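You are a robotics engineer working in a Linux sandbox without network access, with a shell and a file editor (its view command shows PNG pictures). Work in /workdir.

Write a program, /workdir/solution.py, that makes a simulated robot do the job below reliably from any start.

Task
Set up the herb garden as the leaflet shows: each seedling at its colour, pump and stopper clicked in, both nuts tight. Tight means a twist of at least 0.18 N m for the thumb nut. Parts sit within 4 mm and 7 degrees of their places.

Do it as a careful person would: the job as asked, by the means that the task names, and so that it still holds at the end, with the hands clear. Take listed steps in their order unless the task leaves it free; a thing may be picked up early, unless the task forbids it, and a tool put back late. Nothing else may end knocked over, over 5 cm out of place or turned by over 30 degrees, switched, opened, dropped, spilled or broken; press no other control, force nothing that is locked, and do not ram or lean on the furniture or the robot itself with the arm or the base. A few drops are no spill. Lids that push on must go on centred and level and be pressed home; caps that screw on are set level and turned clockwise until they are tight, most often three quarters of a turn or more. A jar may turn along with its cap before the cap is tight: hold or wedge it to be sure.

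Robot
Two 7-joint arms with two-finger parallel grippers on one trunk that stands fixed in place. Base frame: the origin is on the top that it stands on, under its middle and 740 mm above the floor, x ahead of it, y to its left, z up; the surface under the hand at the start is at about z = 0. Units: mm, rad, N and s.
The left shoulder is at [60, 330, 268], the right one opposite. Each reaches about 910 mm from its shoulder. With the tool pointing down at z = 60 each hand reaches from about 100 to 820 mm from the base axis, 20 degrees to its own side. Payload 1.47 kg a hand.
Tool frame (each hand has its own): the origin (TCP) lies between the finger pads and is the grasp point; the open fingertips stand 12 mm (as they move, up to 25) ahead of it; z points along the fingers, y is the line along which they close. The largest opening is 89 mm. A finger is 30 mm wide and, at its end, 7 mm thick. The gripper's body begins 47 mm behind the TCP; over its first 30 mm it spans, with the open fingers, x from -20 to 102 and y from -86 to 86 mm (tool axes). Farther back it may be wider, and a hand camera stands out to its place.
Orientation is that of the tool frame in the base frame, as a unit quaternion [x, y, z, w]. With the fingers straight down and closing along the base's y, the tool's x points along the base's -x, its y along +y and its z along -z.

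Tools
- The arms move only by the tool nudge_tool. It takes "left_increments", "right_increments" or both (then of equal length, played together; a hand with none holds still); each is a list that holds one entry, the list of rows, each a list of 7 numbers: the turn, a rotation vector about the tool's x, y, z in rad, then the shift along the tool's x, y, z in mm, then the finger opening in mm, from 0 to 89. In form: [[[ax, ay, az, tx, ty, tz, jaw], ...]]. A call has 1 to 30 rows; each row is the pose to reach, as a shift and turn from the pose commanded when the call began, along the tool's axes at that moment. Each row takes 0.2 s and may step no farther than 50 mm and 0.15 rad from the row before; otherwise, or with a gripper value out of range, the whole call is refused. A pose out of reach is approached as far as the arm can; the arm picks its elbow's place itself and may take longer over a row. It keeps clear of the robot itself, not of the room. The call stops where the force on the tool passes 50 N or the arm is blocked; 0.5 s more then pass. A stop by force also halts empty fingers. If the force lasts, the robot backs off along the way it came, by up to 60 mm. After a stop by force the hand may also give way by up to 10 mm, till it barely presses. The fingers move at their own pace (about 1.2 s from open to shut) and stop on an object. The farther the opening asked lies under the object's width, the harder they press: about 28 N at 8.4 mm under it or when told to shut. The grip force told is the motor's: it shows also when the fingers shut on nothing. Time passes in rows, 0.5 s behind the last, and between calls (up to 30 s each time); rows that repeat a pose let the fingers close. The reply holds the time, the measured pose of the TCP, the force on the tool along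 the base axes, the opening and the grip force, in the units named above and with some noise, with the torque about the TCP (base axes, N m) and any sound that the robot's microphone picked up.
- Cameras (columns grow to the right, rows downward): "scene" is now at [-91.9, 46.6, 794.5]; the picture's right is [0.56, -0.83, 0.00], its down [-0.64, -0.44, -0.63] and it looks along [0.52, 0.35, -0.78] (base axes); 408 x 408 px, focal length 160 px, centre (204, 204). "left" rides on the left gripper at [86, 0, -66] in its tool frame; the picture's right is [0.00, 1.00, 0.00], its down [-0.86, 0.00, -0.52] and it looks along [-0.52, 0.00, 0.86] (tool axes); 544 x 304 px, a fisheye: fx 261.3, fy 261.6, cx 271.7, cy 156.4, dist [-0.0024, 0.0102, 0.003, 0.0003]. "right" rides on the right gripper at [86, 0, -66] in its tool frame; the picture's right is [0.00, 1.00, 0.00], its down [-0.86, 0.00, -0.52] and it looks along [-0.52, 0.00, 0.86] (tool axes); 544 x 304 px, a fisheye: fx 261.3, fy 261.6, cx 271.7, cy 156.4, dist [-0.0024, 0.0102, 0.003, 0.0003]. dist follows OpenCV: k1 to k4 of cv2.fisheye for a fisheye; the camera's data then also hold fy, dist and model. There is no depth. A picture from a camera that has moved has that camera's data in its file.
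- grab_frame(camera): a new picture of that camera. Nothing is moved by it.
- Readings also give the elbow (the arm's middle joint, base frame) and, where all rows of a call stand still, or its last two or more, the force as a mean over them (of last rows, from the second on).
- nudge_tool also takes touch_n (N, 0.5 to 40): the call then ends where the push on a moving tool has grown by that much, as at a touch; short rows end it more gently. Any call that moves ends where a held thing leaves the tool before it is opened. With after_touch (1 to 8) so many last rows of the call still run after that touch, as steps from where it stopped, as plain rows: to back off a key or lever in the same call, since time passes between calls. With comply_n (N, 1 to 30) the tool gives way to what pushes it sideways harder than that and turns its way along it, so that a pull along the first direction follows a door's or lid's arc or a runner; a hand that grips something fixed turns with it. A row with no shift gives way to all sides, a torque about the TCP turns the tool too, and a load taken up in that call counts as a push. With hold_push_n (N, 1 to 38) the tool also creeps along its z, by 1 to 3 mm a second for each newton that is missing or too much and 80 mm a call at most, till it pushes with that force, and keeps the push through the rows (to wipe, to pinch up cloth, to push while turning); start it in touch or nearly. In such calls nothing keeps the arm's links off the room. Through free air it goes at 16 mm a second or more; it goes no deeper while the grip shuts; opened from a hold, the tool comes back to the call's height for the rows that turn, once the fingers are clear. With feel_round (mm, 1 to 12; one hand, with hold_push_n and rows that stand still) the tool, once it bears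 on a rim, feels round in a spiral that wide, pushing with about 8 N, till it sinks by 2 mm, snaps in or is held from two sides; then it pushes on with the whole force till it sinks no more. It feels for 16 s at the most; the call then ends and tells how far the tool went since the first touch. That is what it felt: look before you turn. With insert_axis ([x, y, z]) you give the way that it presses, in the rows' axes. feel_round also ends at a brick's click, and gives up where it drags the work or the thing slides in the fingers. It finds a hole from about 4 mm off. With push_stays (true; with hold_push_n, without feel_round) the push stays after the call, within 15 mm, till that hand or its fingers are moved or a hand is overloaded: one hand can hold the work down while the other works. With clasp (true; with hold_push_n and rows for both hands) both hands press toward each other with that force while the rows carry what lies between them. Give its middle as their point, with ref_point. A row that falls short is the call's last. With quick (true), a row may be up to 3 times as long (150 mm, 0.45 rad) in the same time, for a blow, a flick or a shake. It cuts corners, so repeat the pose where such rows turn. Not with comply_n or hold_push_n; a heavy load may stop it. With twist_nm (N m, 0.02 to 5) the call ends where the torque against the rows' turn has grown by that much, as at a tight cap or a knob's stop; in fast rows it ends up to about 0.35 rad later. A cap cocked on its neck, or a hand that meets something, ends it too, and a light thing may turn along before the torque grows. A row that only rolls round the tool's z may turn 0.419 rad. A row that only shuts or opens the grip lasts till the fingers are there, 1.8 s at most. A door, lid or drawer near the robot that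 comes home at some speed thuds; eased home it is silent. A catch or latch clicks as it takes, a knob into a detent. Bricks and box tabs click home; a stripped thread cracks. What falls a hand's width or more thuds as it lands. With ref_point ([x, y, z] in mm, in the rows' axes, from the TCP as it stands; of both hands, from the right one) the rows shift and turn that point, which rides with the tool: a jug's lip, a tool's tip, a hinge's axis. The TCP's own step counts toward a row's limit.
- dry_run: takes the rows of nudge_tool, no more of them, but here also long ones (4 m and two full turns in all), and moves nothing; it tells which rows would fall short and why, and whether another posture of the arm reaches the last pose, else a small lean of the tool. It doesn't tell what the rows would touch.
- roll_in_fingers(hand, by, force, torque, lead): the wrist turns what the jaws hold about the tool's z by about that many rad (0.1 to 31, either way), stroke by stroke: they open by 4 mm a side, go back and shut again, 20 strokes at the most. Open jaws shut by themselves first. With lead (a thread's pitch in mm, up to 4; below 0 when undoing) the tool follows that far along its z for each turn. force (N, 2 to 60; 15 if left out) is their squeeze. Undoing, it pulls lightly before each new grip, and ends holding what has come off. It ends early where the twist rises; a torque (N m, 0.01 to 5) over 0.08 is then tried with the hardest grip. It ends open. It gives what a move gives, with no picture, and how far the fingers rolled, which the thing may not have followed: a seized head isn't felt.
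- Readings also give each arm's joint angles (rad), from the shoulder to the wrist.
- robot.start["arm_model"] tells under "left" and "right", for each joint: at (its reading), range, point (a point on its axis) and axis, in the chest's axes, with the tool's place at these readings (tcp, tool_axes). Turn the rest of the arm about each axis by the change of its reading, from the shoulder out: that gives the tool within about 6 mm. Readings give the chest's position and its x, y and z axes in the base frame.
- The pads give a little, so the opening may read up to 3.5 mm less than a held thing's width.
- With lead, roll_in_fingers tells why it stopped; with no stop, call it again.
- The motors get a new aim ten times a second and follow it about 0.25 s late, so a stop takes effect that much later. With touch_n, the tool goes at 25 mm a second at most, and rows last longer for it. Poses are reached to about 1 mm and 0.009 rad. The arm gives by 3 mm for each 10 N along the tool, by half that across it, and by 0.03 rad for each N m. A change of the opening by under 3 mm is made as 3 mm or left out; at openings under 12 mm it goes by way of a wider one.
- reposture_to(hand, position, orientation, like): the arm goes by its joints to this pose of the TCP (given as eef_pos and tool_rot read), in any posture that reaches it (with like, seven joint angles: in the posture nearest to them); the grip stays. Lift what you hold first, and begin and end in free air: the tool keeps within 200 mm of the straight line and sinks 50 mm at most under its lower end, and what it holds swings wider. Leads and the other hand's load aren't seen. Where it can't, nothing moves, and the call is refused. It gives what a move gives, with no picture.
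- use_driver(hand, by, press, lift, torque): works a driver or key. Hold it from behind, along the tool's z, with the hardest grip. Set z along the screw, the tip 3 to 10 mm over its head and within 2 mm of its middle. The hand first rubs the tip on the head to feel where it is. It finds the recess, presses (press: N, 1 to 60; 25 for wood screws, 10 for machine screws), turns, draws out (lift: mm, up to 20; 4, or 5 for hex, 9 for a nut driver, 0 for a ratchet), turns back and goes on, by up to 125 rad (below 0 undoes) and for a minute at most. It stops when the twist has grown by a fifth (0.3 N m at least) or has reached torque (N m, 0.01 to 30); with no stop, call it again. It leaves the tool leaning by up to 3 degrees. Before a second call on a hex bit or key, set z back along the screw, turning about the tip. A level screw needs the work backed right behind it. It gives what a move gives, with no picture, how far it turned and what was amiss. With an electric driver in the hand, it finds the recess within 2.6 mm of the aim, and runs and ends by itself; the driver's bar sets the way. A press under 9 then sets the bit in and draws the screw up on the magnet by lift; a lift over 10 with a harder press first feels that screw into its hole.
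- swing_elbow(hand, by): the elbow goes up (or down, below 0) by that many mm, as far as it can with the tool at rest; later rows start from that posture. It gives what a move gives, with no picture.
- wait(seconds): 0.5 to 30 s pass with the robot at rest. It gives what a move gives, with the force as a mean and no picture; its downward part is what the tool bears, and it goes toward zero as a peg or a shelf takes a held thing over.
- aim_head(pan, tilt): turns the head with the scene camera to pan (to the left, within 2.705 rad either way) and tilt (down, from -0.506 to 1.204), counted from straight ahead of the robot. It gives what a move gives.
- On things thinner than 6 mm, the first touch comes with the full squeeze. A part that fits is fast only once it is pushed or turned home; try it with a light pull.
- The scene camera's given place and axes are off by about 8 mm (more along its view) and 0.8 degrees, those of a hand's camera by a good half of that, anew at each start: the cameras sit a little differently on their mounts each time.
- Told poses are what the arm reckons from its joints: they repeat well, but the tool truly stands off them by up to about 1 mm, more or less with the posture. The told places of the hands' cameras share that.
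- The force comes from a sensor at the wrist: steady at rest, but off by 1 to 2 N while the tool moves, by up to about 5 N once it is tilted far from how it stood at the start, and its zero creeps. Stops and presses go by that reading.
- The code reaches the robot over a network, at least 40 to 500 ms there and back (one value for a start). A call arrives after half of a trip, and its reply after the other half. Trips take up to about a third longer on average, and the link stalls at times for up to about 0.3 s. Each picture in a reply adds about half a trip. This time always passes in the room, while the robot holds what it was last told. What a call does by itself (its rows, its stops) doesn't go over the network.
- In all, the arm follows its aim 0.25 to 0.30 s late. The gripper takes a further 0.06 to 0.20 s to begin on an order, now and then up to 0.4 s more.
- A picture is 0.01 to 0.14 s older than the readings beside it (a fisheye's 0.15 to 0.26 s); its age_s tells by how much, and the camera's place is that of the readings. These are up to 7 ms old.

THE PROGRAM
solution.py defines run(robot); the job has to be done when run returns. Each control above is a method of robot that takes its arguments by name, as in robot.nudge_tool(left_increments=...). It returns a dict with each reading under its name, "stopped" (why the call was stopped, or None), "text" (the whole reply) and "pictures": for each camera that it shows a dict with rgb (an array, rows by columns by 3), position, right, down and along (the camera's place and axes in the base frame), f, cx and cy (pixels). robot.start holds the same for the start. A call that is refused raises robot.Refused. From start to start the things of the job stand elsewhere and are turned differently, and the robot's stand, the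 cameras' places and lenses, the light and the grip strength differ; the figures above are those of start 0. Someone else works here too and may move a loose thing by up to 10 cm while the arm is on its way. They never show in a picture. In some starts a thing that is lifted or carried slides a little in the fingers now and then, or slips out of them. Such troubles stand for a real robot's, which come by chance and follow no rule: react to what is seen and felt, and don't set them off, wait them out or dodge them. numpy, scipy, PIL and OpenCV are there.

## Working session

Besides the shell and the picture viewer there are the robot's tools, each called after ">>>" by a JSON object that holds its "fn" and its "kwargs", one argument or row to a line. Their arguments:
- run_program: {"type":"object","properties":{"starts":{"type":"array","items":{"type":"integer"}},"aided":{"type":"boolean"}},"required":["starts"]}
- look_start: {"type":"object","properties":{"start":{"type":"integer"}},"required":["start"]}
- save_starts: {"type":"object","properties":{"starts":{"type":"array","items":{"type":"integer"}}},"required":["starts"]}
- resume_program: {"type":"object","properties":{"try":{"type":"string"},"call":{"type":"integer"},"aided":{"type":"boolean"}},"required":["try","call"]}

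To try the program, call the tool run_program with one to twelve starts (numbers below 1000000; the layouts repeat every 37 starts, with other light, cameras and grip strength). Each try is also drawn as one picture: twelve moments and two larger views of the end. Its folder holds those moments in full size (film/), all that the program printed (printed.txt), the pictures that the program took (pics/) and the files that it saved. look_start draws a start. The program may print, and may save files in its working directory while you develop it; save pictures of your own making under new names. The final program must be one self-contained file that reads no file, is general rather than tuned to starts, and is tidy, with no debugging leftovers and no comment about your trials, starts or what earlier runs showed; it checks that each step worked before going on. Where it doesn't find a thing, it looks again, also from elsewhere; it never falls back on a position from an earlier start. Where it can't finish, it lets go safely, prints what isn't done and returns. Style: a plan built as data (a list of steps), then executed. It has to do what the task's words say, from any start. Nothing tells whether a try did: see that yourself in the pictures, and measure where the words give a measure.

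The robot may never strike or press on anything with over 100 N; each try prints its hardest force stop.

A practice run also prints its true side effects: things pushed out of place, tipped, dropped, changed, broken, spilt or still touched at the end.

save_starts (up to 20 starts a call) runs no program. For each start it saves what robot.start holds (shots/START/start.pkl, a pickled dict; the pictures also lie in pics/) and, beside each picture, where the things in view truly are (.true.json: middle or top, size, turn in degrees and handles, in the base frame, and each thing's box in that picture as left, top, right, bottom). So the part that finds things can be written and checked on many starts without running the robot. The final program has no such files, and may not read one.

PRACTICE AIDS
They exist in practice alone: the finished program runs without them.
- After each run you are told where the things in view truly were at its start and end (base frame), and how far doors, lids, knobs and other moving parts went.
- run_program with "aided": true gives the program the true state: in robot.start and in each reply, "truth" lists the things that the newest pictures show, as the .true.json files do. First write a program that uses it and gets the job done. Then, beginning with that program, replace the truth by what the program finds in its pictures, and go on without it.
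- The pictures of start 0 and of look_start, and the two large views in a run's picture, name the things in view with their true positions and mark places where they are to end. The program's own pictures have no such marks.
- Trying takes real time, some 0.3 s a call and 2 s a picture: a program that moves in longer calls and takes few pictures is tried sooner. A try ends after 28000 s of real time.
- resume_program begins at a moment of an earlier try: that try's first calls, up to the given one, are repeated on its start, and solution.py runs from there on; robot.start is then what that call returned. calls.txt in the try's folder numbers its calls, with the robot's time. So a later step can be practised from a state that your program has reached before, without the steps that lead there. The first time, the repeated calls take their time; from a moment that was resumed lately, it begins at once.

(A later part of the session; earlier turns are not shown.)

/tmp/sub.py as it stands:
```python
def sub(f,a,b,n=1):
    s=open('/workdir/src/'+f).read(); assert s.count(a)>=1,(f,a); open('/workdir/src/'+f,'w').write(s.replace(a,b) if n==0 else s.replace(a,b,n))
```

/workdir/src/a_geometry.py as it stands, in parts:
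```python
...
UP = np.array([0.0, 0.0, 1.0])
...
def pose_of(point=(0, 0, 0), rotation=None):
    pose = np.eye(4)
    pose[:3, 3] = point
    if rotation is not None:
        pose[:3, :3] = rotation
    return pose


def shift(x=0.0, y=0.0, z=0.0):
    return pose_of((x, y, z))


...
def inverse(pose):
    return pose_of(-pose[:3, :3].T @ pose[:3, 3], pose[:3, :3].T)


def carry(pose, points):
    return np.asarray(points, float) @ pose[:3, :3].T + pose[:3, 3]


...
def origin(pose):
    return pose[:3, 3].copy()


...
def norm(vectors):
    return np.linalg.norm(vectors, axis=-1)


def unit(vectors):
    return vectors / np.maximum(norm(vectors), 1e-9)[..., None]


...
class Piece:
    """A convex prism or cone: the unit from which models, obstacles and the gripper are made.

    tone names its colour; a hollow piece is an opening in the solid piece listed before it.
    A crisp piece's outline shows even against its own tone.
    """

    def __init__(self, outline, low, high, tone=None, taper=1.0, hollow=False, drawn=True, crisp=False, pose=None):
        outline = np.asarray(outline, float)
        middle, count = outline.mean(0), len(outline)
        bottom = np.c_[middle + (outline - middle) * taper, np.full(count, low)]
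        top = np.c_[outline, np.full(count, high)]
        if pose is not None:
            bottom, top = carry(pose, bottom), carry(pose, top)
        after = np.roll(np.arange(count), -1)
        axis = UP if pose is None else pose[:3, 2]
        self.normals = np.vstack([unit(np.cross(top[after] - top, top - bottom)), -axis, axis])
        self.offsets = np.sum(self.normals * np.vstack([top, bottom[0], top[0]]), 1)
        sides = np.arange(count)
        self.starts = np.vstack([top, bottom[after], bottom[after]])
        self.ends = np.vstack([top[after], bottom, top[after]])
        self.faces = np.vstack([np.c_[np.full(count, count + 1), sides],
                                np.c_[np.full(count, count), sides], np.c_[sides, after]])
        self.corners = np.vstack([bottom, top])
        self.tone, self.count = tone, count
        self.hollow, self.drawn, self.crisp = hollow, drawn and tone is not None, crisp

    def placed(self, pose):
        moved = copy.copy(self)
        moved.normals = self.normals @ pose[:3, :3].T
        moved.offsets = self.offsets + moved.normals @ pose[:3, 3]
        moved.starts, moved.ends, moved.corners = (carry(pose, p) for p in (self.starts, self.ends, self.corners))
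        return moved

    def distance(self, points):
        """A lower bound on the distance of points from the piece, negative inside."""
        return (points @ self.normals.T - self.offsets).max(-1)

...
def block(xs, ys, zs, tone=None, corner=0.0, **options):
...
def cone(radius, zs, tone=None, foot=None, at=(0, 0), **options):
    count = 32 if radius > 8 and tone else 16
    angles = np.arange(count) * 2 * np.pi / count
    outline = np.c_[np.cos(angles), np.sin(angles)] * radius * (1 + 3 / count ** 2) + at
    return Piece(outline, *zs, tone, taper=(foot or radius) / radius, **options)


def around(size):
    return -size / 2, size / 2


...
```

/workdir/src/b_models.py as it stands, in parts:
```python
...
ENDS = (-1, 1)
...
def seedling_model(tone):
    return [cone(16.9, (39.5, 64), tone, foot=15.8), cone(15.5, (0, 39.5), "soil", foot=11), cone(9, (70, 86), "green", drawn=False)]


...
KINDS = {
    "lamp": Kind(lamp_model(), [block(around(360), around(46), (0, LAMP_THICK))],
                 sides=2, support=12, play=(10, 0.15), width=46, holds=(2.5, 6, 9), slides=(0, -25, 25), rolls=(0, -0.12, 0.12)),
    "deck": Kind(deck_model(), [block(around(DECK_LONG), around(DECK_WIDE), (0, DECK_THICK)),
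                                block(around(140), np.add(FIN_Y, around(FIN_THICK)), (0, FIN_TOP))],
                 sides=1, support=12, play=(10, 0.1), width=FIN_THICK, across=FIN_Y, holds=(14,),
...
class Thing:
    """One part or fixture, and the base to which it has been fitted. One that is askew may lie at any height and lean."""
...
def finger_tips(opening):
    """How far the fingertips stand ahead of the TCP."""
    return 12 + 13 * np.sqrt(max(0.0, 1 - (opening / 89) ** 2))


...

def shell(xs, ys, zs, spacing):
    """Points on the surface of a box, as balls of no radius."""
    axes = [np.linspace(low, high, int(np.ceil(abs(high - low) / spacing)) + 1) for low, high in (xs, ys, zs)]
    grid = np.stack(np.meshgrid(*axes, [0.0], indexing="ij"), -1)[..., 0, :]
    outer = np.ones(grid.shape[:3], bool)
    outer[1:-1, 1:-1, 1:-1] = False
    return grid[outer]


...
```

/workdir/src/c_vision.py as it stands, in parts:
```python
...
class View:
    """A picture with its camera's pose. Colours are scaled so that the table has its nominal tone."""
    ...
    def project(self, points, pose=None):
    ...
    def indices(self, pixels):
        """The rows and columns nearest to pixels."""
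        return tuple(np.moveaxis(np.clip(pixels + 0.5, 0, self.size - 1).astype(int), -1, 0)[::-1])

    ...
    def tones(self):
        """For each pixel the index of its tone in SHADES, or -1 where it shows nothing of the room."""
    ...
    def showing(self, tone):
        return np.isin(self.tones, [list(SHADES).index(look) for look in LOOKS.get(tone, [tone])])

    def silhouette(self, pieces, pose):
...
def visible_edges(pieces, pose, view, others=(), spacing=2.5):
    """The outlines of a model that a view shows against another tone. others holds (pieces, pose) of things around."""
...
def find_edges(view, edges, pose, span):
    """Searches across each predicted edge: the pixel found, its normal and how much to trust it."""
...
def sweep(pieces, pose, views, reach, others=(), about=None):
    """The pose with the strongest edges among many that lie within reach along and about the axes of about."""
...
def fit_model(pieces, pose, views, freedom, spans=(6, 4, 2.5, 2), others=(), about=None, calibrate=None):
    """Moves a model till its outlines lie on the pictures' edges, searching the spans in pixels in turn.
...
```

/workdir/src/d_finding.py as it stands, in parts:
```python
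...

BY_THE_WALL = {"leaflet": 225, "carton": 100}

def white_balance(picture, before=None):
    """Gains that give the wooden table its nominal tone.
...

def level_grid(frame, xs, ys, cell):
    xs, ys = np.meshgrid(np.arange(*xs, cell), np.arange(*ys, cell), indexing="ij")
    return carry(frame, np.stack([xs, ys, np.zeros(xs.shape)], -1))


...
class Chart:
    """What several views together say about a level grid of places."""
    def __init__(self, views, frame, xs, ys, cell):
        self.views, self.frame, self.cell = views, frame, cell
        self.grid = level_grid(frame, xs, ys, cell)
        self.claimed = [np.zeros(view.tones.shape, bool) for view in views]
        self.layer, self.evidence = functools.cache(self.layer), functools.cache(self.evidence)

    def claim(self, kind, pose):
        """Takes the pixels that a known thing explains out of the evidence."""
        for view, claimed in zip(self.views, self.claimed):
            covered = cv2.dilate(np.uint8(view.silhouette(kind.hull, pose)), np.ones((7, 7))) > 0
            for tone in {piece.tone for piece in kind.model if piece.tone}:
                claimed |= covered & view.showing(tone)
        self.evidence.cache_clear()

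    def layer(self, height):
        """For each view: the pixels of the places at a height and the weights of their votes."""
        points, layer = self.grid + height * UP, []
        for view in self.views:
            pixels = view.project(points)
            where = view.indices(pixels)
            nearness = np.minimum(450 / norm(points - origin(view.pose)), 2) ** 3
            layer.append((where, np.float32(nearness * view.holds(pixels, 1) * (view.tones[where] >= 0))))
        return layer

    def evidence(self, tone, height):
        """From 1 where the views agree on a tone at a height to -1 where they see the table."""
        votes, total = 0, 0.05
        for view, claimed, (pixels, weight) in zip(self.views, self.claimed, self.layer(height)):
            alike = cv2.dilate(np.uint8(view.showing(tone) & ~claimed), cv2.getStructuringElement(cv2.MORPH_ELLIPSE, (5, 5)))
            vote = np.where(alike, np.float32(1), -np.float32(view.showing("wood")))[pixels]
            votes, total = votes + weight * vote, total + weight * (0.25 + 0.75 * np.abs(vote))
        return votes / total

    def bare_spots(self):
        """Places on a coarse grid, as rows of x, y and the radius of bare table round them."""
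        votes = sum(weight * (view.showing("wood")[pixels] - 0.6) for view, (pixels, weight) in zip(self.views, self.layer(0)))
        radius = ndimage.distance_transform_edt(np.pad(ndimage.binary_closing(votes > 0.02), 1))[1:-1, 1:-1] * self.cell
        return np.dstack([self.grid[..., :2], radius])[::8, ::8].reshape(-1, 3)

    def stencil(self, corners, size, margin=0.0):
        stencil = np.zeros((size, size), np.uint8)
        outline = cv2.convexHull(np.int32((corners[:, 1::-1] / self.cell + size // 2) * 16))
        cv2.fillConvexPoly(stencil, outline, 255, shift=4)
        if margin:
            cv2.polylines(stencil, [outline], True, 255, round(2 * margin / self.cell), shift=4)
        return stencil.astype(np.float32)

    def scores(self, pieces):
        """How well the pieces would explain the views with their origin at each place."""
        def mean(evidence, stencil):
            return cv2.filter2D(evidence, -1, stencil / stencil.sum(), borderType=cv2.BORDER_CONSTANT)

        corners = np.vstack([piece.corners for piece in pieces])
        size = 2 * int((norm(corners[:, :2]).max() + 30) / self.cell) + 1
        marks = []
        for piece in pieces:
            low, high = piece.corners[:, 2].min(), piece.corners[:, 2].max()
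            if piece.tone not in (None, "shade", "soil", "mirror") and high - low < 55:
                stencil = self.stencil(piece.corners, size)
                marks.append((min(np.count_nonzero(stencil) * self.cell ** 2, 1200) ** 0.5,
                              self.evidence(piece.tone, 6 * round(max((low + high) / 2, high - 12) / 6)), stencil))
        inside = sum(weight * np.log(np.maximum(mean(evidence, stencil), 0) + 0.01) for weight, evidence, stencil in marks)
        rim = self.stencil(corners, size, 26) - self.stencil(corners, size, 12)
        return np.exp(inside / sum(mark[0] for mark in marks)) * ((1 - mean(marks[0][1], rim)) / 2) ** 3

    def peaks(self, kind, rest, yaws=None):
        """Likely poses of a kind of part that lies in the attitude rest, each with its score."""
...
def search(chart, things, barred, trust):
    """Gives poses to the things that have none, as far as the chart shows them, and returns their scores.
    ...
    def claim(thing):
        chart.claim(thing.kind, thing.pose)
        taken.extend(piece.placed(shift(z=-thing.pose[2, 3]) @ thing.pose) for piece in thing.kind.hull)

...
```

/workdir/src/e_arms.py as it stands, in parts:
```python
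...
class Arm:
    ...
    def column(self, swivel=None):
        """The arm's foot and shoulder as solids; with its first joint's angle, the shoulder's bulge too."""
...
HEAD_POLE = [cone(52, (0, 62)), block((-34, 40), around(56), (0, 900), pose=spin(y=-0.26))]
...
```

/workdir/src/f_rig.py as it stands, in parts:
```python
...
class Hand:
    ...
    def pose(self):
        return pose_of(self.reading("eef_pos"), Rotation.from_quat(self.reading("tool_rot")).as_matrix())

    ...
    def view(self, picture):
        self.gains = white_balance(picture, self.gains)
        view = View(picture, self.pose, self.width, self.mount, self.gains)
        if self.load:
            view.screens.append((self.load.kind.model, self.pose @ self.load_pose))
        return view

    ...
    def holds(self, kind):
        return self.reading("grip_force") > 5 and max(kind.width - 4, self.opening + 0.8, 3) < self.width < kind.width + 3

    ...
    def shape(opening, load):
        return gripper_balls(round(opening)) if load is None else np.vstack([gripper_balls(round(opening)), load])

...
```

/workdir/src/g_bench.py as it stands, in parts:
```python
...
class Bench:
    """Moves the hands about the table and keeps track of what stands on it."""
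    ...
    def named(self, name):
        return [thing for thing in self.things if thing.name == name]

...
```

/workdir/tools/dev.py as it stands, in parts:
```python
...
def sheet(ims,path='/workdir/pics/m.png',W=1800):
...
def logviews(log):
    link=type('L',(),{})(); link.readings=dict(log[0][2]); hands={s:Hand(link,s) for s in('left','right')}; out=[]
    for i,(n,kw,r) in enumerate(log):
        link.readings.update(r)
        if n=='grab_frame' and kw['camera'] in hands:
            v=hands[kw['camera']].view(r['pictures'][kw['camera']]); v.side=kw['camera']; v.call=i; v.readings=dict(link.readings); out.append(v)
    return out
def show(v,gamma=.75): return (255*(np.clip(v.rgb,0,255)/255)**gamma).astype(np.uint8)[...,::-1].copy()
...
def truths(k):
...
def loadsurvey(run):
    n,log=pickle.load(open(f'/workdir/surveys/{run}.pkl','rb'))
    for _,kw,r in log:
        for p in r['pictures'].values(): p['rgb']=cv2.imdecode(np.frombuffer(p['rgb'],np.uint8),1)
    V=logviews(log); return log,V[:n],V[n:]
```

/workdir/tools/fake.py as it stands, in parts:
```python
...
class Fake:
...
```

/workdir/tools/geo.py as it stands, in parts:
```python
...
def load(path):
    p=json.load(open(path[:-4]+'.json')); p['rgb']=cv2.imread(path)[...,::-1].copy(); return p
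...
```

```bash
cd /workdir; cat > /tmp/e.py <<'E'
exec(open('/tmp/sub.py').read())
sub('d_finding.py','''        self.layer, self.evidence = functools.cache(self.layer), functools.cache(self.evidence)
''','''        self.layers, self.findings = {}, {}
''')
sub('d_finding.py','''            covered = cv2.dilate(np.uint8(view.silhouette(kind.hull, pose)), np.ones((7, 7))) > 0''','''            covered = cv2.dilate(np.uint8(view.silhouette(kind.hull + kind.model, pose)), np.ones((7, 7))) > 0''')
sub('d_finding.py','''        self.evidence.cache_clear()
''','''        self.findings.clear()
''')
s=open('/workdir/src/d_finding.py').read()
a=s.index('    def layer(self'); b=s.index('    def stencil(')
s=s[:a]+'''    def layer(self, height):
        """For each view: the pixel numbers of the places at a height, the weights of their votes and how slanting the sight is."""
        if height not in self.layers:
            points, self.layers[height] = self.grid + height * UP, []
            for view in self.views:
                pixels, rays = view.project(points), points - origin(view.pose)
                where = np.int32(np.ravel_multi_index(view.indices(pixels), view.tones.shape))
                weight = np.minimum(450 / norm(rays), 2) ** 3 * view.holds(pixels, 1) * (view.tones.take(where) >= 0)
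                self.layers[height].append((where, np.float16(weight), np.float16(1 - unit(rays)[..., 2] ** 2)))
        return self.layers[height]

    def evidence(self, tone, height, band=False):
        """From 1 where the views agree on a tone at a height to -1 where they see the table. A band shows only from the side."""
        if (tone, height, band) not in self.findings:
            votes, total = 0, 0.05
            for view, claimed, (pixels, weight, slant) in zip(self.views, self.claimed, self.layer(height)):
                alike = cv2.dilate(np.uint8(view.showing(tone) & ~claimed), cv2.getStructuringElement(cv2.MORPH_ELLIPSE, (5, 5)))
                vote = np.where(alike, np.float32(1), -np.float32(view.showing("wood"))).take(pixels)
                weight = np.float32(weight) * (np.minimum(BANDK * slant, 1) if band else 1)
                votes, total = votes + weight * vote, total + weight * (0.25 + 0.75 * np.abs(vote))
            self.findings[tone, height, band] = votes / total
        return self.findings[tone, height, band]

    def bare_spots(self):
        """Places on a coarse grid, as rows of x, y and the radius of bare table round them."""
        votes = sum(weight * (view.showing("wood").take(pixels) - 0.6) for view, (pixels, weight, _) in zip(self.views, self.layer(0)))
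        radius = ndimage.distance_transform_edt(np.pad(ndimage.binary_closing(votes > 0.02), 1))[1:-1, 1:-1] * self.cell
        return np.dstack([self.grid[..., :2], radius])[::8, ::8].reshape(-1, 3)

'''+s[b:]
s=s.replace('''self.evidence(piece.tone, 6 * round(max((low + high) / 2, high - 12) / 6)), stencil))''','''self.evidence(piece.tone, 6 * round(max((low + high) / 2, high - 12) / 6), piece.band), stencil))''')
s=s.replace('''        return np.exp(inside / sum(mark[0] for mark in marks)) * ((1 - mean(marks[0][1], rim)) / 2) ** 3''','''        return np.exp(inside / sum(mark[0] for mark in marks)) * RIM(marks[0][1], rim, mean)''')
s=s.replace('BY_THE_WALL = {','BANDK=3\nRIM=lambda e,rim,mean:((1 - mean(e, rim)) / 2) ** 3\nBY_THE_WALL = {',1)
open('/workdir/src/d_finding.py','w').write(s)
sub('a_geometry.py','''    A crisp piece's outline shows even against its own tone.''','''    A crisp piece's outline shows even against its own tone, and a band has its tone only on its sides.''')
sub('a_geometry.py','''    def __init__(self, outline, low, high, tone=None, taper=1.0, hollow=False, drawn=True, crisp=False, pose=None):''','''    def __init__(self, outline, low, high, tone=None, taper=1.0, hollow=False, drawn=True, crisp=False, band=False, pose=None):''')
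sub('a_geometry.py','''        self.hollow, self.drawn, self.crisp = hollow, drawn and tone is not None, crisp''','''        self.hollow, self.drawn, self.crisp, self.band = hollow, drawn and tone is not None, crisp, band''')
sub('b_models.py','''    return [cone(16.9, (39.5, 64), tone, foot=15.8), cone(15.5, (0, 39.5), "soil", foot=11), cone(9, (70, 86), "green", drawn=False)]''','''    return [cone(16.9, (39.5, 64), tone, foot=15.8, band=True), cone(15.5, (0, 39.5), "soil", foot=11),
            cone(9, (70, 86), "green", drawn=False)]''')
E
python3 /tmp/e.py
cat > tools/ev2.py <<'E'
# margins of the chart scores: true place against the best false one
exec(open('/workdir/tools/dev.py').read()); exec(open('/workdir/tools/fake.py').read()); import time,resource
cv2.setNumThreads(1)
part,N=int(sys.argv[1]),int(sys.argv[2])
VAR={'old':'BANDK=1e3;RIM=lambda e,rim,mean:((1 - mean(e, rim)) / 2) ** 3'}
exec(open('/tmp/var.py').read())
res={}
for f in sorted(glob.glob('/workdir/surveys/*start*.pkl'))[part::2]:
    run=os.path.basename(f)[:-4]; k=int(run.split('start')[1]); log,V,_=loadsurvey(run)
    f=Fake(k%37); f.start=log[0][2]; b=Bench(f); T=truths(k)
    barred = HEAD_POLE + [solid for hand in b.hands for solid in hand.arm.column()]
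    trust=lambda p:1/(1+(abs(carry(inverse(b.wall),p)[1]-b.middle-100)/700)**4)
    kn=f'/workdir/surveys/known_{k}_{run[:3]}.pk'
    if not os.path.exists(kn):
        search(Chart(V,b.wall,*b.area,4.0),b.things,barred,trust); P=[]
        for n,kind in KINDS.items():
            tt=[Q for c,Q,_ in T if c==n]; ff=[t.pose for t in b.named(n) if t.pose is not None]
            ff=[F for F in ff if all(norm((carry(F,(0,0,kind.height/2))-carry(Q,(0,0,kind.height/2)))[:2])>20 for Q in tt)]
            P+=[(n,Q) for Q in (tt+ff)[:kind.count]]
        pickle.dump(P,open(kn,'wb'))
    P=pickle.load(open(kn,'rb')); ch=Chart(V[:N],b.wall,*b.area,4.0); taken=list(barred)
    for n,kind in KINDS.items():
        mine=[Thing(n,Q) for c,Q in P if c==n]
        if kind.reach<40:
          for name,code in VAR.items():
            exec(code); ch.findings.clear()
            G=[(s,Thing(n,p).middle) for rest in [shift(z=kind.support),*map(kind.fallen,kind.tilts)] for s,p in ch.peaks(kind,rest)]
            G=[(s*trust(m),m) for s,m in G if all(x.distance(m*(1,1,0)+UP)>8 for x in taken)]
            tr=min(max([s for s,m in G if norm((m-t.middle)[:2])<16]+[0.01]) for t in mine)
            fa=max([(s,tuple(m[:2].round())) for s,m in G if all(norm((m-t.middle)[:2])>30 for t in mine)]+[(0.01,())])
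            res[name,n,run]=(tr,*fa)
        for t in mine:
            ch.claim(kind,t.pose); taken+=[p.placed(shift(z=-t.pose[2,3])@t.pose) for p in kind.hull]
pickle.dump(res,open(f'/tmp/res{part}.pk','wb'))
E
cat > tools/ev2.sh <<'E'
export OMP_NUM_THREADS=1 OPENBLAS_NUM_THREADS=1; (python3 /workdir/tools/ev2.py 0 $1 & python3 /workdir/tools/ev2.py 1 $1; wait)
python3 - <<'P'
import pickle,numpy as np
R={**pickle.load(open('/tmp/res0.pk','rb')),**pickle.load(open('/tmp/res1.pk','rb'))}
for n in dict.fromkeys(k[1] for k in R):
    for v in dict.fromkeys(k[0] for k in R):
        x=sorted((a/b,a,b,r) for (vv,nn,r),(a,b,_) in R.items() if vv==v and nn==n)
        print(f'{n:8}{v:6} true min {min(i[1] for i in x):.2f} med {np.median([i[1] for i in x]):.2f} false max {max(i[2] for i in x):.2f} med {np.median([i[2] for i in x]):.2f} |',' '.join(f'{i[0]:.1f}@{i[3][1:].replace("_start","/")}' for i in x[:3]))
P
E
cat > /tmp/var.py <<'E'
VAR['band']='BANDK=3'
VAR['rim1']='BANDK=3;RIM=lambda e,rim,mean:(1-mean(np.maximum(e,0),rim))**4*((1 - mean(e, rim)) / 2)'
E
time bash tools/ev2.sh 9
```

```text
stopper old    true min 0.48 med 0.73 false max 0.16 med 0.01 | 4.5@14/71 25.0@15/23 47.6@21/1
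stopper band   true min 0.48 med 0.73 false max 0.16 med 0.01 | 4.5@14/71 25.0@15/23 47.6@21/1
stopper rim1   true min 0.51 med 0.77 false max 0.17 med 0.01 | 4.4@14/71 24.9@15/23 51.2@21/1
sage    old    true min 0.13 med 0.29 false max 0.05 med 0.04 | 4.5@18/6 5.6@21/3 6.1@14/71
sage    band   true min 0.24 med 0.35 false max 0.05 med 0.04 | 6.1@14/71 7.6@16/3 7.6@21/1
sage    rim1   true min 0.28 med 0.40 false max 0.05 med 0.04 | 6.8@14/71 7.7@21/5 8.0@16/3
mint    old    true min 0.08 med 0.33 false max 0.05 med 0.04 | 2.3@21/1 5.5@16/3 6.9@15/23
mint    band   true min 0.07 med 0.36 false max 0.05 med 0.03 | 1.9@21/1 7.5@16/3 7.7@15/23
mint    rim1   true min 0.08 med 0.40 false max 0.10 med 0.04 | 1.7@21/1 5.9@18/6 6.0@16/2
thyme   old    true min 0.08 med 0.28 false max 0.14 med 0.01 | 2.2@15/23 3.0@18/6 3.9@16/23
thyme   band   true min 0.09 med 0.29 false max 0.11 med 0.01 | 3.7@18/6 3.8@18/10 4.3@15/23
thyme   rim1   true min 0.11 med 0.38 false max 0.13 med 0.04 | 3.8@15/23 4.0@18/6 4.0@21/5
basil   old    true min 0.33 med 0.51 false max 0.19 med 0.01 | 2.4@16/2 2.8@14/71 11.6@18/10
basil   band   true min 0.34 med 0.48 false max 0.10 med 0.01 | 4.4@16/2 14.4@15/23 34.3@16/6
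basil   rim1   true min 0.39 med 0.60 false max 0.12 med 0.01 | 4.8@16/2 12.9@15/23 16.8@16/23
basket  old    true min 0.18 med 0.49 false max 0.38 med 0.23 | 0.7@14/37 1.1@21/5 1.2@14/57
basket  band   true min 0.18 med 0.49 false max 0.38 med 0.23 | 0.7@14/37 1.1@21/5 1.2@14/57
basket  rim1   true min 0.28 med 0.58 false max 0.42 med 0.27 | 1.0@14/37 1.1@21/5 1.3@14/57
pump    old    true min 0.14 med 0.68 false max 0.06 med 0.03 | 2.4@21/1 11.4@18/18 11.7@16/6
pump    band   true min 0.14 med 0.68 false max 0.06 med 0.03 | 2.4@21/1 11.4@18/18 11.7@16/6
pump    rim1   true min 0.18 med 0.73 false max 0.12 med 0.07 | 1.5@21/1 5.9@21/5 7.2@18/6
nut     old    true min 0.47 med 0.74 false max 0.08 med 0.01 | 10.1@14/37 46.7@21/1 61.2@14/64
nut     band   true min 0.47 med 0.74 false max 0.08 med 0.01 | 10.1@14/37 46.7@21/1 61.2@14/64
nut     rim1   true min 0.53 med 0.82 false max 0.21 med 0.01 | 4.3@14/37 16.8@16/3 22.8@16/2
post    old    true min 0.23 med 0.40 false max 0.44 med 0.23 | 1.0@15/23 1.1@16/23 1.1@16/6
post    band   true min 0.23 med 0.40 false max 0.44 med 0.23 | 1.0@15/23 1.1@16/23 1.1@16/6
post    rim1   true min 0.26 med 0.50 false max 0.51 med 0.33 | 0.9@16/6 0.9@15/23 0.9@21/1
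real	2m55.902s
user	5m35.132s
sys	0m2.709s
```

```bash
cd /workdir; cat > /tmp/a.py <<'E'
exec(open('/workdir/tools/dev.py').read()); exec(open('/workdir/tools/fake.py').read()); import time,resource
log,V,_=loadsurvey('021_start1'); V=V[:9]
f=Fake(1); f.start=log[0][2]; b=Bench(f)
ch=Chart(V,b.wall,*b.area,4.0)
i,j=np.unravel_index(np.argmin(norm(ch.grid-(445,-287,0))),ch.grid.shape[:2])
ims=[]
for tone,h,band in (('blue',54,True),('green',78,False)):
    e=ch.evidence(tone,h,band)[i-15:i+16,j-15:j+16]; ims.append(cv2.resize(np.uint8(127+127*np.dstack([e]*3)),None,fx=7,fy=7,interpolation=0))
pal=np.array([(60,110,160),(255,255,255),(128,128,128),(0,0,0),(0,200,0),(0,230,230),(255,60,0),(200,0,200),(0,0,255),(0,40,90),(90,0,90)],np.uint8)
for v in V:
    p=v.project(np.array((445,-287,54.)))
    if v.holds(p):
        im=pal[v.tones].copy()
        for z,c in((54,(0,0,255)),(78,(255,255,255)),(0,(0,255,255))): im[v.indices(v.project(np.array((445,-287,z*1.))))]=c
        c=np.int32(p); im=np.pad(im,((27,27),(27,27),(0,0)))[c[1]:c[1]+54,c[0]:c[0]+54]; ims.append(cv2.resize(im,None,fx=4,fy=4,interpolation=0)); print(v.side,origin(v.pose))
sheet(ims,W=1100)
E
python3 /tmp/a.py
```

```text
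left [171.3 132.6 443.8]
right [ 456.9 -420.   445.4]
left [195.3 936.5 444.1]
right [ 107.2 -702.5  444.6]
right [194.3 176.7 445.1]
right [ 224.8 -198.9  500.3]
right [502.9  40.4 444.5]
```

View /workdir/pics/m.png

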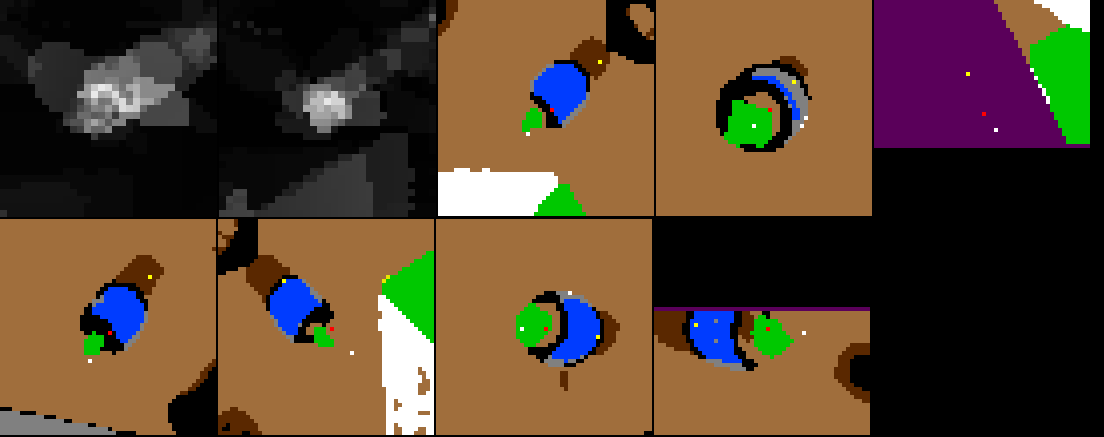

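```bash
cd /workdir; cat > /tmp/a.py <<'E'
exec(open('/workdir/tools/dev.py').read()); exec(open('/workdir/tools/fake.py').read()); import time,resource
from scipy.optimize import least_squares
def calib(V,P,focal):
    x=np.zeros(7); f0=V[0].focal.copy()
    def put(x):
        for v in V: v.mount[:]=x[:6]; v.focal=f0*(1+x[6])
    for span in (12,8,6,4,3,2,2):
        put(x); M=[]
        for v in V:
            for n,Q in P:
                if n in('tank','deck','lamp','basket','nut'):
                    e=visible_edges(KINDS[n].model,Q,v,(),4)
                    if len(e.points)>8: M.append((v,carry(Q,e.points),*find_edges(v,e,Q,span)))
        def r(x):
            put(x); return np.concatenate([np.sum((v.project(p)-f)*nn,1)*t for v,p,f,nn,t in M]+[[x[6]*(1 if focal else 1e5)]])
        s=least_squares(r,x,loss='cauchy',f_scale=span/3,x_scale=[1,1,1,.003,.003,.003,.003]); x=s.x
    put(x*0); return x*[1,1,1,57.3,57.3,57.3,100],np.median(np.abs(s.fun))
for run in sys.argv[1:]:
    k=int(run.split('start')[1]); log,V,_=loadsurvey(run); P=[(n,Q) for n,Q,_ in truths(k)]
    for side in('left','right'):
        W=[v for v in V if v.side==side]
        if W: print(run,side,len(W),W[0].focal,*calib(W,P,0),*calib(W,P,1))
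E
export OMP_NUM_THREADS=1; python3 /tmp/a.py 021_start1 021_start5 018_start18 & python3 /tmp/a.py 021_start3 016_start6 014_start37; wait
```

```text
021_start3 left 6 [261.3 261.6] [ 4.39  0.33 -1.66 -0.3   0.07 -0.38  0.  ] 0.35038339511859157 [ 4.38  0.33 -1.83 -0.3   0.07 -0.38  0.03] 0.35084767305075765
021_start3 right 3 [261.3 261.6] [ 0.3  -1.99 -1.44 -0.44 -0.27  0.2   0.  ] 0.2641641642267642 [-0.86 -3.15 -5.95 -0.58 -0.14  0.23  0.78] 0.22330798860367568
016_start6 left 5 [261.3 261.6] [ 2.24 -2.26  1.51  0.3   0.17  0.41 -0.  ] 0.3104930823285716 [ 2.33 -1.98  2.51  0.33  0.16  0.41 -0.15] 0.3083975896582011
016_start6 right 7 [261.3 261.6] [ 0.9  -2.28 -4.84  0.25  0.19 -0.14  0.  ] 0.4593589649247415 [ 0.29 -2.49 -8.82  0.21  0.25 -0.13  0.7 ] 0.44394291181586165
014_start37 left 12 [261.3 261.6] [ 3.28 -2.13  2.25  0.12 -0.   -0.14  0.  ] 0.4683437238758468 [ 2.77 -2.57 -1.23  0.06  0.06 -0.14  0.58] 0.47133710246832217
014_start37 right 4 [261.3 261.6] [ 3.13  2.19  3.54 -0.12 -0.05 -0.08  0.  ] 0.3025445030874532 [ 2.25  0.71 -2.84 -0.31  0.01 -0.03  0.87] 0.2813873917467223
021_start1 left 9 [261.3 261.6] [  4.73   4.18 -12.93  -0.16   0.41   0.24   0.  ] 0.48584147072899553 [  4.06   3.61 -15.85  -0.23   0.48   0.25   0.48] 0.48238137841848605
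021_start1 right 11 [261.3 261.6] [  0.97  -0.92 -11.92  -0.92   0.49   0.13   0.  ] 0.4720182920917794 [  0.17  -0.27 -17.79  -0.86   0.57   0.15   0.93] 0.46476488307812
021_start5 left 6 [261.3 261.6] [ 0.34  0.27  2.91 -0.06  0.2   0.71 -0.  ] 0.40054567176830014 [ 0.34  0.34  3.33 -0.06  0.2   0.71 -0.07] 0.39884709458985085
021_start5 right 3 [261.3 261.6] [ -0.4    3.45 -10.19  -1.06   0.17   0.4    0.  ] 0.23105849167164838 [ -0.9    2.92 -13.19  -1.12   0.21   0.43   0.48] 0.24639933293559607
018_start18 left 9 [261.3 261.6] [-0.77 -0.51 -5.36 -0.33 -0.14 -0.34  0.  ] 0.49792468288405134 [-0.37 -0.69 -9.27 -0.36 -0.2  -0.34  0.66] 0.4819171658898507
018_start18 right 3 [261.3 261.6] [4.13 6.78 4.06 0.45 0.1  0.01 0.  ] 0.2539426492754263 [ 3.91  4.33 -3.95  0.18  0.12  0.06  1.37] 0.23396211601343098
```

```bash
cd /workdir; cat > /tmp/a.py <<'E'
exec(open('/workdir/tools/dev.py').read())
import base64
ims=[]
for run in ('021_start5','021_start3'):
    log,V,C=loadsurvey(run)
    poses,mounts,spots=pickle.loads(base64.b64decode(list(eval('{'+open(f'/workdir/runs/{run}/cache.txt').read()+'}').values())[0]))
    print(mounts)
    for side in ('left','right'):
        W=[v for v in V+C if v.side==side]; 
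        for v in W: v.mount[:]=mounts[side=='right']
        v=W[0]; v.rgb=np.percentile([w.rgb for w in W],70,axis=0).astype(np.float32); w=v.readings[side+'_gripper_width']; print(w,finger_tips(w))
        v.screens=[]; tip=finger_tips(w)
        M=[block(around(30),(s*w/2,s*(w/2+7)),(tip-20,tip),'black') for s in ENDS]
        im=cv2.resize(show(v,.6),None,fx=5,fy=5,interpolation=cv2.INTER_CUBIC)
        for p in M:
            for a,b in zip(p.starts,p.ends):
                q=(v.project(carry(v.tool,np.linspace(a,b,9)))+.5)*5
                for x in q: cv2.circle(im,tuple(np.int32(x)),1,(0,255,255),-1)
        ims+=[im[5*180:5*280,5*110:5*195],im[5*180:5*280,5*345:5*430]]
sheet(ims,W=1720)
E
python3 /tmp/a.py
```

```text
[array([-0.36,  0.59,  3.2 , -0.  ,  0.  ,  0.01]), array([-2.14,  2.56, -8.67, -0.02,  0.01,  0.01])]
88.9 12.616085971273058
88.9 12.616085971273058
[array([ 2.69,  1.48, -0.9 , -0.  ,  0.  , -0.01]), array([-0.76, -1.37, -1.43, -0.  , -0.  ,  0.  ])]
88.8 12.871032223399467
88.8 12.871032223399467
```

View /workdir/pics/m.png

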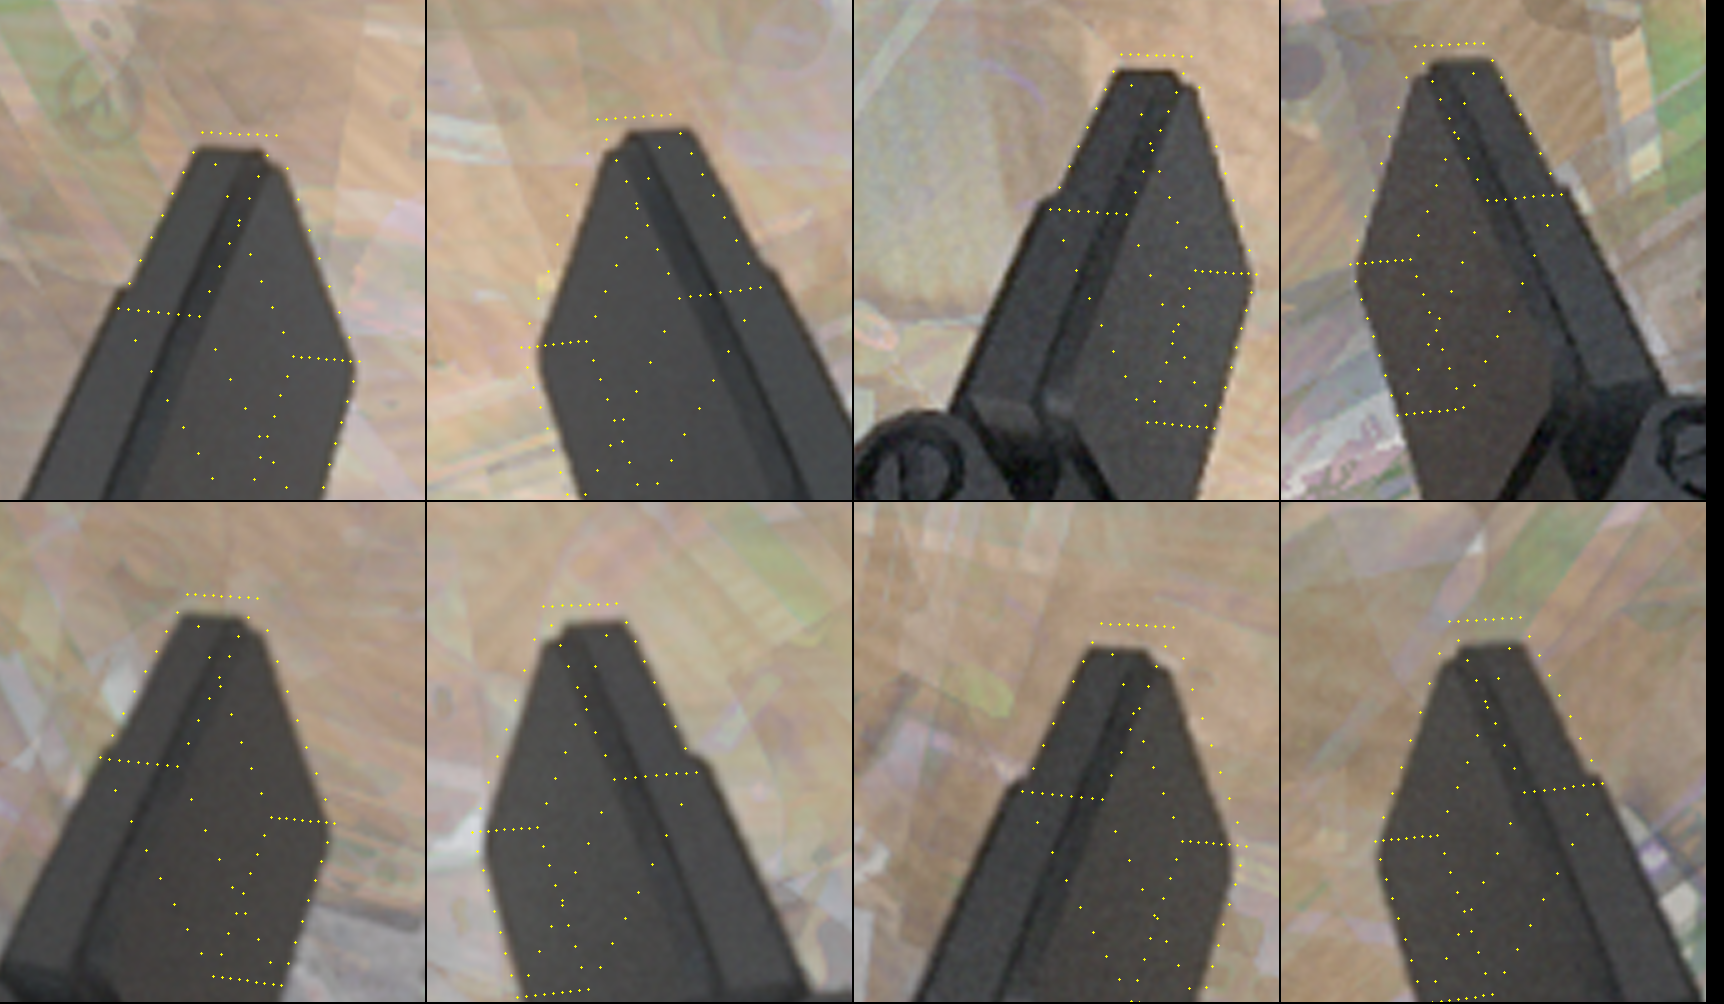

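```bash
cd /workdir; cat > /tmp/e.py <<'E'
exec(open('/tmp/sub.py').read())
sub('b_models.py','''def shell(xs, ys, zs, spacing):''','''OPEN_FINGERS = [block(around(28.5), (side * 44.5, side * 51.3), zs, tone) for side in ENDS
                for zs, tone in (((-7, 11.3), "black"), ((-40, -7), None))]


def shell(xs, ys, zs, spacing):''')
sub('d_finding.py','''def level_grid(''','''def find_mount(picture, tool, gains):
    """A fit whose pose is the shift of a hand's camera from its told place, going by the open fingers in a picture."""
    view = View(picture, gains=gains)
    rough = sweep(OPEN_FINGERS, tool, [view], np.array([10, 10, 20, 0, 0, 0]), about=view.told)
    fit = fit_model(OPEN_FINGERS, rough, [view], np.array([4, 4, 6, 0, 0, 0]), (5, 3, 2, 2), about=view.told)
    fit.pose = inverse(view.told) @ tool @ inverse(fit.pose) @ view.told
    return fit


def level_grid(''')
E
python3 /tmp/e.py; cat > /tmp/a.py <<'E'
exec(open('/workdir/tools/dev.py').read())
import base64,time
for run in ('021_start5','021_start3','021_start1','018_start10','018_start15','018_start18','018_start6','016_start2','016_start23'):
    log,V,C=loadsurvey(run)
    try: poses,mounts,spots=pickle.loads(base64.b64decode(list(eval('{'+open(f'/workdir/runs/{run}/cache.txt').read()+'}').values())[0]))[:3]
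    except Exception as e: mounts=[np.zeros(6)]*2
    for side in ('left','right'):
        print(run,side,mounts[side=='right'][:3].round(1),end=' ')
        R=[log[0][2]]+[v.readings for v in V if v.side==side][:3]
        for r in R:
            p=r['pictures'][side]; t=time.time()
            f=find_mount(p,pose_of(r[side+'_eef_pos'],Rotation.from_quat(r[side+'_tool_rot']).as_matrix()),white_balance(p))
            print((origin(f.pose)-mounts[side=='right'][:3]).round(1),f'q{f.quality:.2f}',end=' ')
        print(round(time.time()-t,2),f.count)
E
python3 /tmp/a.py
```

```text
021_start5 left [-0.4  0.6  3.2] [-0.7  1.1  0.6] q0.59 [-0.5  1.   0.8] q0.62 [1.4 2.2 4.1] q0.43 [0.3 0.8 0.8] q0.60 0.07 129
021_start5 right [-2.1  2.6 -8.7] [0.3 3.7 1.4] q0.52 [ 0.6  2.9 -0.5] q0.57 [0.5 3.6 0.3] q0.60 [1.3 3.9 0.1] q0.73 0.06 119
021_start3 left [ 2.7  1.5 -0.9] [ 0.4  0.8 -0.4] q0.63 [ 0.4  0.7 -0.3] q0.67 [ -3.    0.2 -10.1] q0.32 [0.4 1.7 0.4] q0.47 0.06 123
021_start3 right [-0.8 -1.4 -1.4] [-1.3 -0.4 -0.7] q0.51 [ 0.1 -0.2 -0.6] q0.68 [-1.1  0.  -0.6] q0.60 [-0.8  1.9  0.6] q0.65 0.07 125
021_start1 left [0. 0. 0.] [  6.3   2.4 -10.6] q0.62 [  6.1   2.3 -10.8] q0.76 [  2.4   2.8 -18.4] q0.33 [  5.9   2.1 -10.8] q0.53 0.06 116
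021_start1 right [0. 0. 0.] [  1.5   2.8 -10.8] q0.67 [  1.5   2.9 -10.4] q0.72 [  7.2  11.5 -18.1] q0.30 [  0.9   1.8 -11. ] q0.56 0.06 117
018_start10 left [-1.  -5.1  4. ] [ 1.  -0.3 -0. ] q0.60 [0.9 2.2 1.3] q0.56 [0.9 2.1 1.3] q0.57 [  9.1  12.1 -23.4] q0.05 0.06 110
018_start10 right [ 3.8  0.  -5.7] [ 0.1 -0.8 -0.3] q0.61 [ 0.7 -0.3  0.1] q0.66 0.06 119
018_start15 left [-1.   3.   8.3] [-1.7 -0.1  0.4] q0.62 [-1.1  0.1  0.5] q0.67 [-4.3 -0.8 -5.2] q0.33 [-0.5 -0.3  0.1] q0.41 0.06 134
018_start15 right [-4.8 -3.1  1.1] [-0.   0.3 -0.2] q0.53 [-0.6 -1.1 -0.2] q0.61 [-1.3  0.1  0.4] q0.73 0.06 124
018_start18 left [-3.2 -2.5 -4.4] [-0.6  1.5 -0.3] q0.66 [ 0.2  1.8 -0.1] q0.73 [ 0.1  2.1 -0.4] q0.74 [-0.1  2.6 -0. ] q0.65 0.07 120
018_start18 right [2.1 2.4 4.2] [0.3 0.9 0.6] q0.61 [ 1.1 -0.7 -0.4] q0.62 [0.2 2.1 0.7] q0.57 [-0.1  0.9  0.6] q0.65 0.06 129
018_start6 left [ 2.2 -3.   2.8] [0.5 0.4 0.4] q0.55 [0.4 0.4 0.3] q0.48 [-0.4 -0.3  0.3] q0.59 [ 0.5 -0.8 -0.3] q0.54 0.06 127
018_start6 right [ 0.4  0.8 -2.5] [ 1.7 -0.1  0.9] q0.77 [ 1.2 -0.2  0.7] q0.78 [ 0.7 -1.3 -0.3] q0.68 [ -5.9  10.7 -15. ] q0.09 0.06 113
016_start2 left [ 0.  -5.   7.1] [-0.3 -0.4  0.6] q0.63 [-1.3 -0.6  0.2] q0.61 [-1.  -0.1  1. ] q0.61 [-0.7 -0.7  0.6] q0.62 0.06 130
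016_start2 right [-2.9 -0.2 10.7] [ 1.8  0.3 -1. ] q0.61 [ 1.1  0.7 -0.7] q0.53 [0.5 0.7 0.7] q0.52 [ 1.6 -0.7 -0.6] q0.69 0.06 132
016_start23 left [-1.7  1.  -7.4] [ 0.2 -0.7  0.8] q0.58 [ 0.1 -0.7  0.9] q0.68 [-0.2  0.2  1.4] q0.44 [0.2 0.9 1.5] q0.70 0.06 120
016_start23 right [ 0.1  3.7 -1.8] [ 0.7 -0.1 -0.1] q0.51 [1.6 0.5 0.1] q0.69 [0.  0.1 0.2] q0.66 0.06 127
```

```bash
cd /workdir; cat > /tmp/e.py <<'E'
exec(open('/tmp/sub.py').read())
sub('f_rig.py','''        self.gains = white_balance(picture, self.gains)
        view = View(''','''        self.gains = white_balance(picture, self.gains)
        if self.width > 88 and not self.mount.any():
            fit = find_mount(picture, self.pose, self.gains)
            self.mount[:3] = origin(fit.pose) * (fit.quality > 0.5)
        view = View(''')
sub('../tools/dev.py','''out=[]
    for i,(n,kw,r) in enumerate(log):''','''out=[]
    for s in hands: hands[s].view(log[0][2]['pictures'][s])
    for i,(n,kw,r) in enumerate(log):''')
E
python3 /tmp/e.py; cat > /tmp/var.py <<'E'
VAR={'band':'BANDK=3'}
E
time bash tools/ev2.sh 9; time bash tools/ev2.sh 20
```

```text
stopper band   true min 0.64 med 0.80 false max 0.20 med 0.01 | 3.8@14/71 24.3@14/37 64.0@18/15
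sage    band   true min 0.31 med 0.46 false max 0.05 med 0.04 | 7.3@14/71 9.2@21/3 9.6@16/3
mint    band   true min 0.27 med 0.45 false max 0.05 med 0.04 | 7.7@16/3 8.4@21/3 8.9@21/1
thyme   band   true min 0.12 med 0.35 false max 0.11 med 0.01 | 4.3@15/23 4.6@18/6 6.0@18/10
basil   band   true min 0.32 med 0.50 false max 0.05 med 0.01 | 12.7@15/23 31.9@16/6 36.3@18/6
basket  band   true min 0.23 med 0.49 false max 0.40 med 0.23 | 1.3@14/37 1.3@14/57 1.4@21/5
pump    band   true min 0.44 med 0.73 false max 0.09 med 0.04 | 8.9@18/18 10.2@16/2 13.9@18/6
nut     band   true min 0.66 med 0.79 false max 0.09 med 0.01 | 9.1@14/37 25.0@16/2 33.4@16/3
post    band   true min 0.25 med 0.46 false max 0.38 med 0.24 | 0.9@16/3 1.0@15/23 1.0@16/6
stopper band   true min 0.63 med 0.79 false max 0.20 med 0.01 | 3.8@14/71 62.6@18/6 64.0@18/15
sage    band   true min 0.29 med 0.44 false max 0.05 med 0.04 | 7.3@14/71 8.7@16/3 9.2@21/3
mint    band   true min 0.27 med 0.42 false max 0.05 med 0.04 | 7.7@21/1 7.9@16/3 8.4@21/3
thyme   band   true min 0.08 med 0.37 false max 0.11 med 0.01 | 3.3@18/6 3.6@15/23 6.0@18/10
basil   band   true min 0.34 med 0.50 false max 0.04 med 0.01 | 12.8@15/23 34.4@16/6 37.1@18/6
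basket  band   true min 0.29 med 0.49 false max 0.40 med 0.24 | 1.4@14/57 1.4@21/5 1.5@18/15
pump    band   true min 0.50 med 0.72 false max 0.08 med 0.03 | 10.8@16/2 14.1@16/6 15.0@18/15
nut     band   true min 0.66 med 0.77 false max 0.03 med 0.01 | 24.7@16/2 65.8@14/64 69.5@21/1
post    band   true min 0.25 med 0.54 false max 0.32 med 0.21 | 1.1@16/6 1.2@21/3 1.4@18/6
real	0m25.980s
user	0m50.518s
sys	0m0.747s

real	0m33.422s
user	1m3.270s
sys	0m0.878s
```

```bash
cd /workdir; cat > /tmp/a.py <<'E'
exec(open('/workdir/tools/dev.py').read())
R={**pickle.load(open('/tmp/res0.pk','rb')),**pickle.load(open('/tmp/res1.pk','rb'))}
pal=np.array([(60,110,160),(255,255,255),(128,128,128),(0,0,0),(0,200,0),(0,230,230),(255,60,0),(200,0,200),(0,0,255),(0,40,90),(90,0,90)],np.uint8)
ims=[]
def row(V,p,n=4,r=25):
    W=sorted([v for v in V if v.holds(v.project(p),8) and v.tones[v.indices(v.project(p))]>=0],key=lambda v:norm(origin(v.pose)-p))[:n]
    for v in W:
        c=np.int32(v.project(p))
        for im in (show(v),pal[v.tones]): ims.append(cv2.resize(np.pad(im,((r,r),(r,r),(0,0)))[c[1]:c[1]+2*r,c[0]:c[0]+2*r],(200,200),interpolation=1))
    ims.extend([np.zeros((200,200,3),np.uint8)]*2*(n-len(W)))
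log,V,_=loadsurvey('018_start6'); row(V,[carry(Q,(0,0,50)) for n,Q,_ in truths(6) if n=='thyme'][0])
for run,k in (('016_start6',6),('021_start3',3)):
    log,V,_=loadsurvey(run); print(R['band','post',run],[origin(Q) for n,Q,_ in truths(k) if n=='post']); row(V,np.r_[R['band','post',run][2],200.]); row(V,[carry(Q,(0,0,195)) for n,Q,_ in truths(k) if n=='post'][0])
sheet(ims,W=1620)
E
python3 /tmp/a.py
```

```text
(np.float64(0.2660796752139607), np.float64(0.23840169575944903), (np.float64(236.0), np.float64(-119.0))) [array([138., 146.,   6.]), array([186., 188.,   6.])]
(np.float64(0.24625288652858165), np.float64(0.20316951688675128), (np.float64(153.0), np.float64(504.0))) [array([352., 450.,   6.]), array([416., 456.,   6.])]
```

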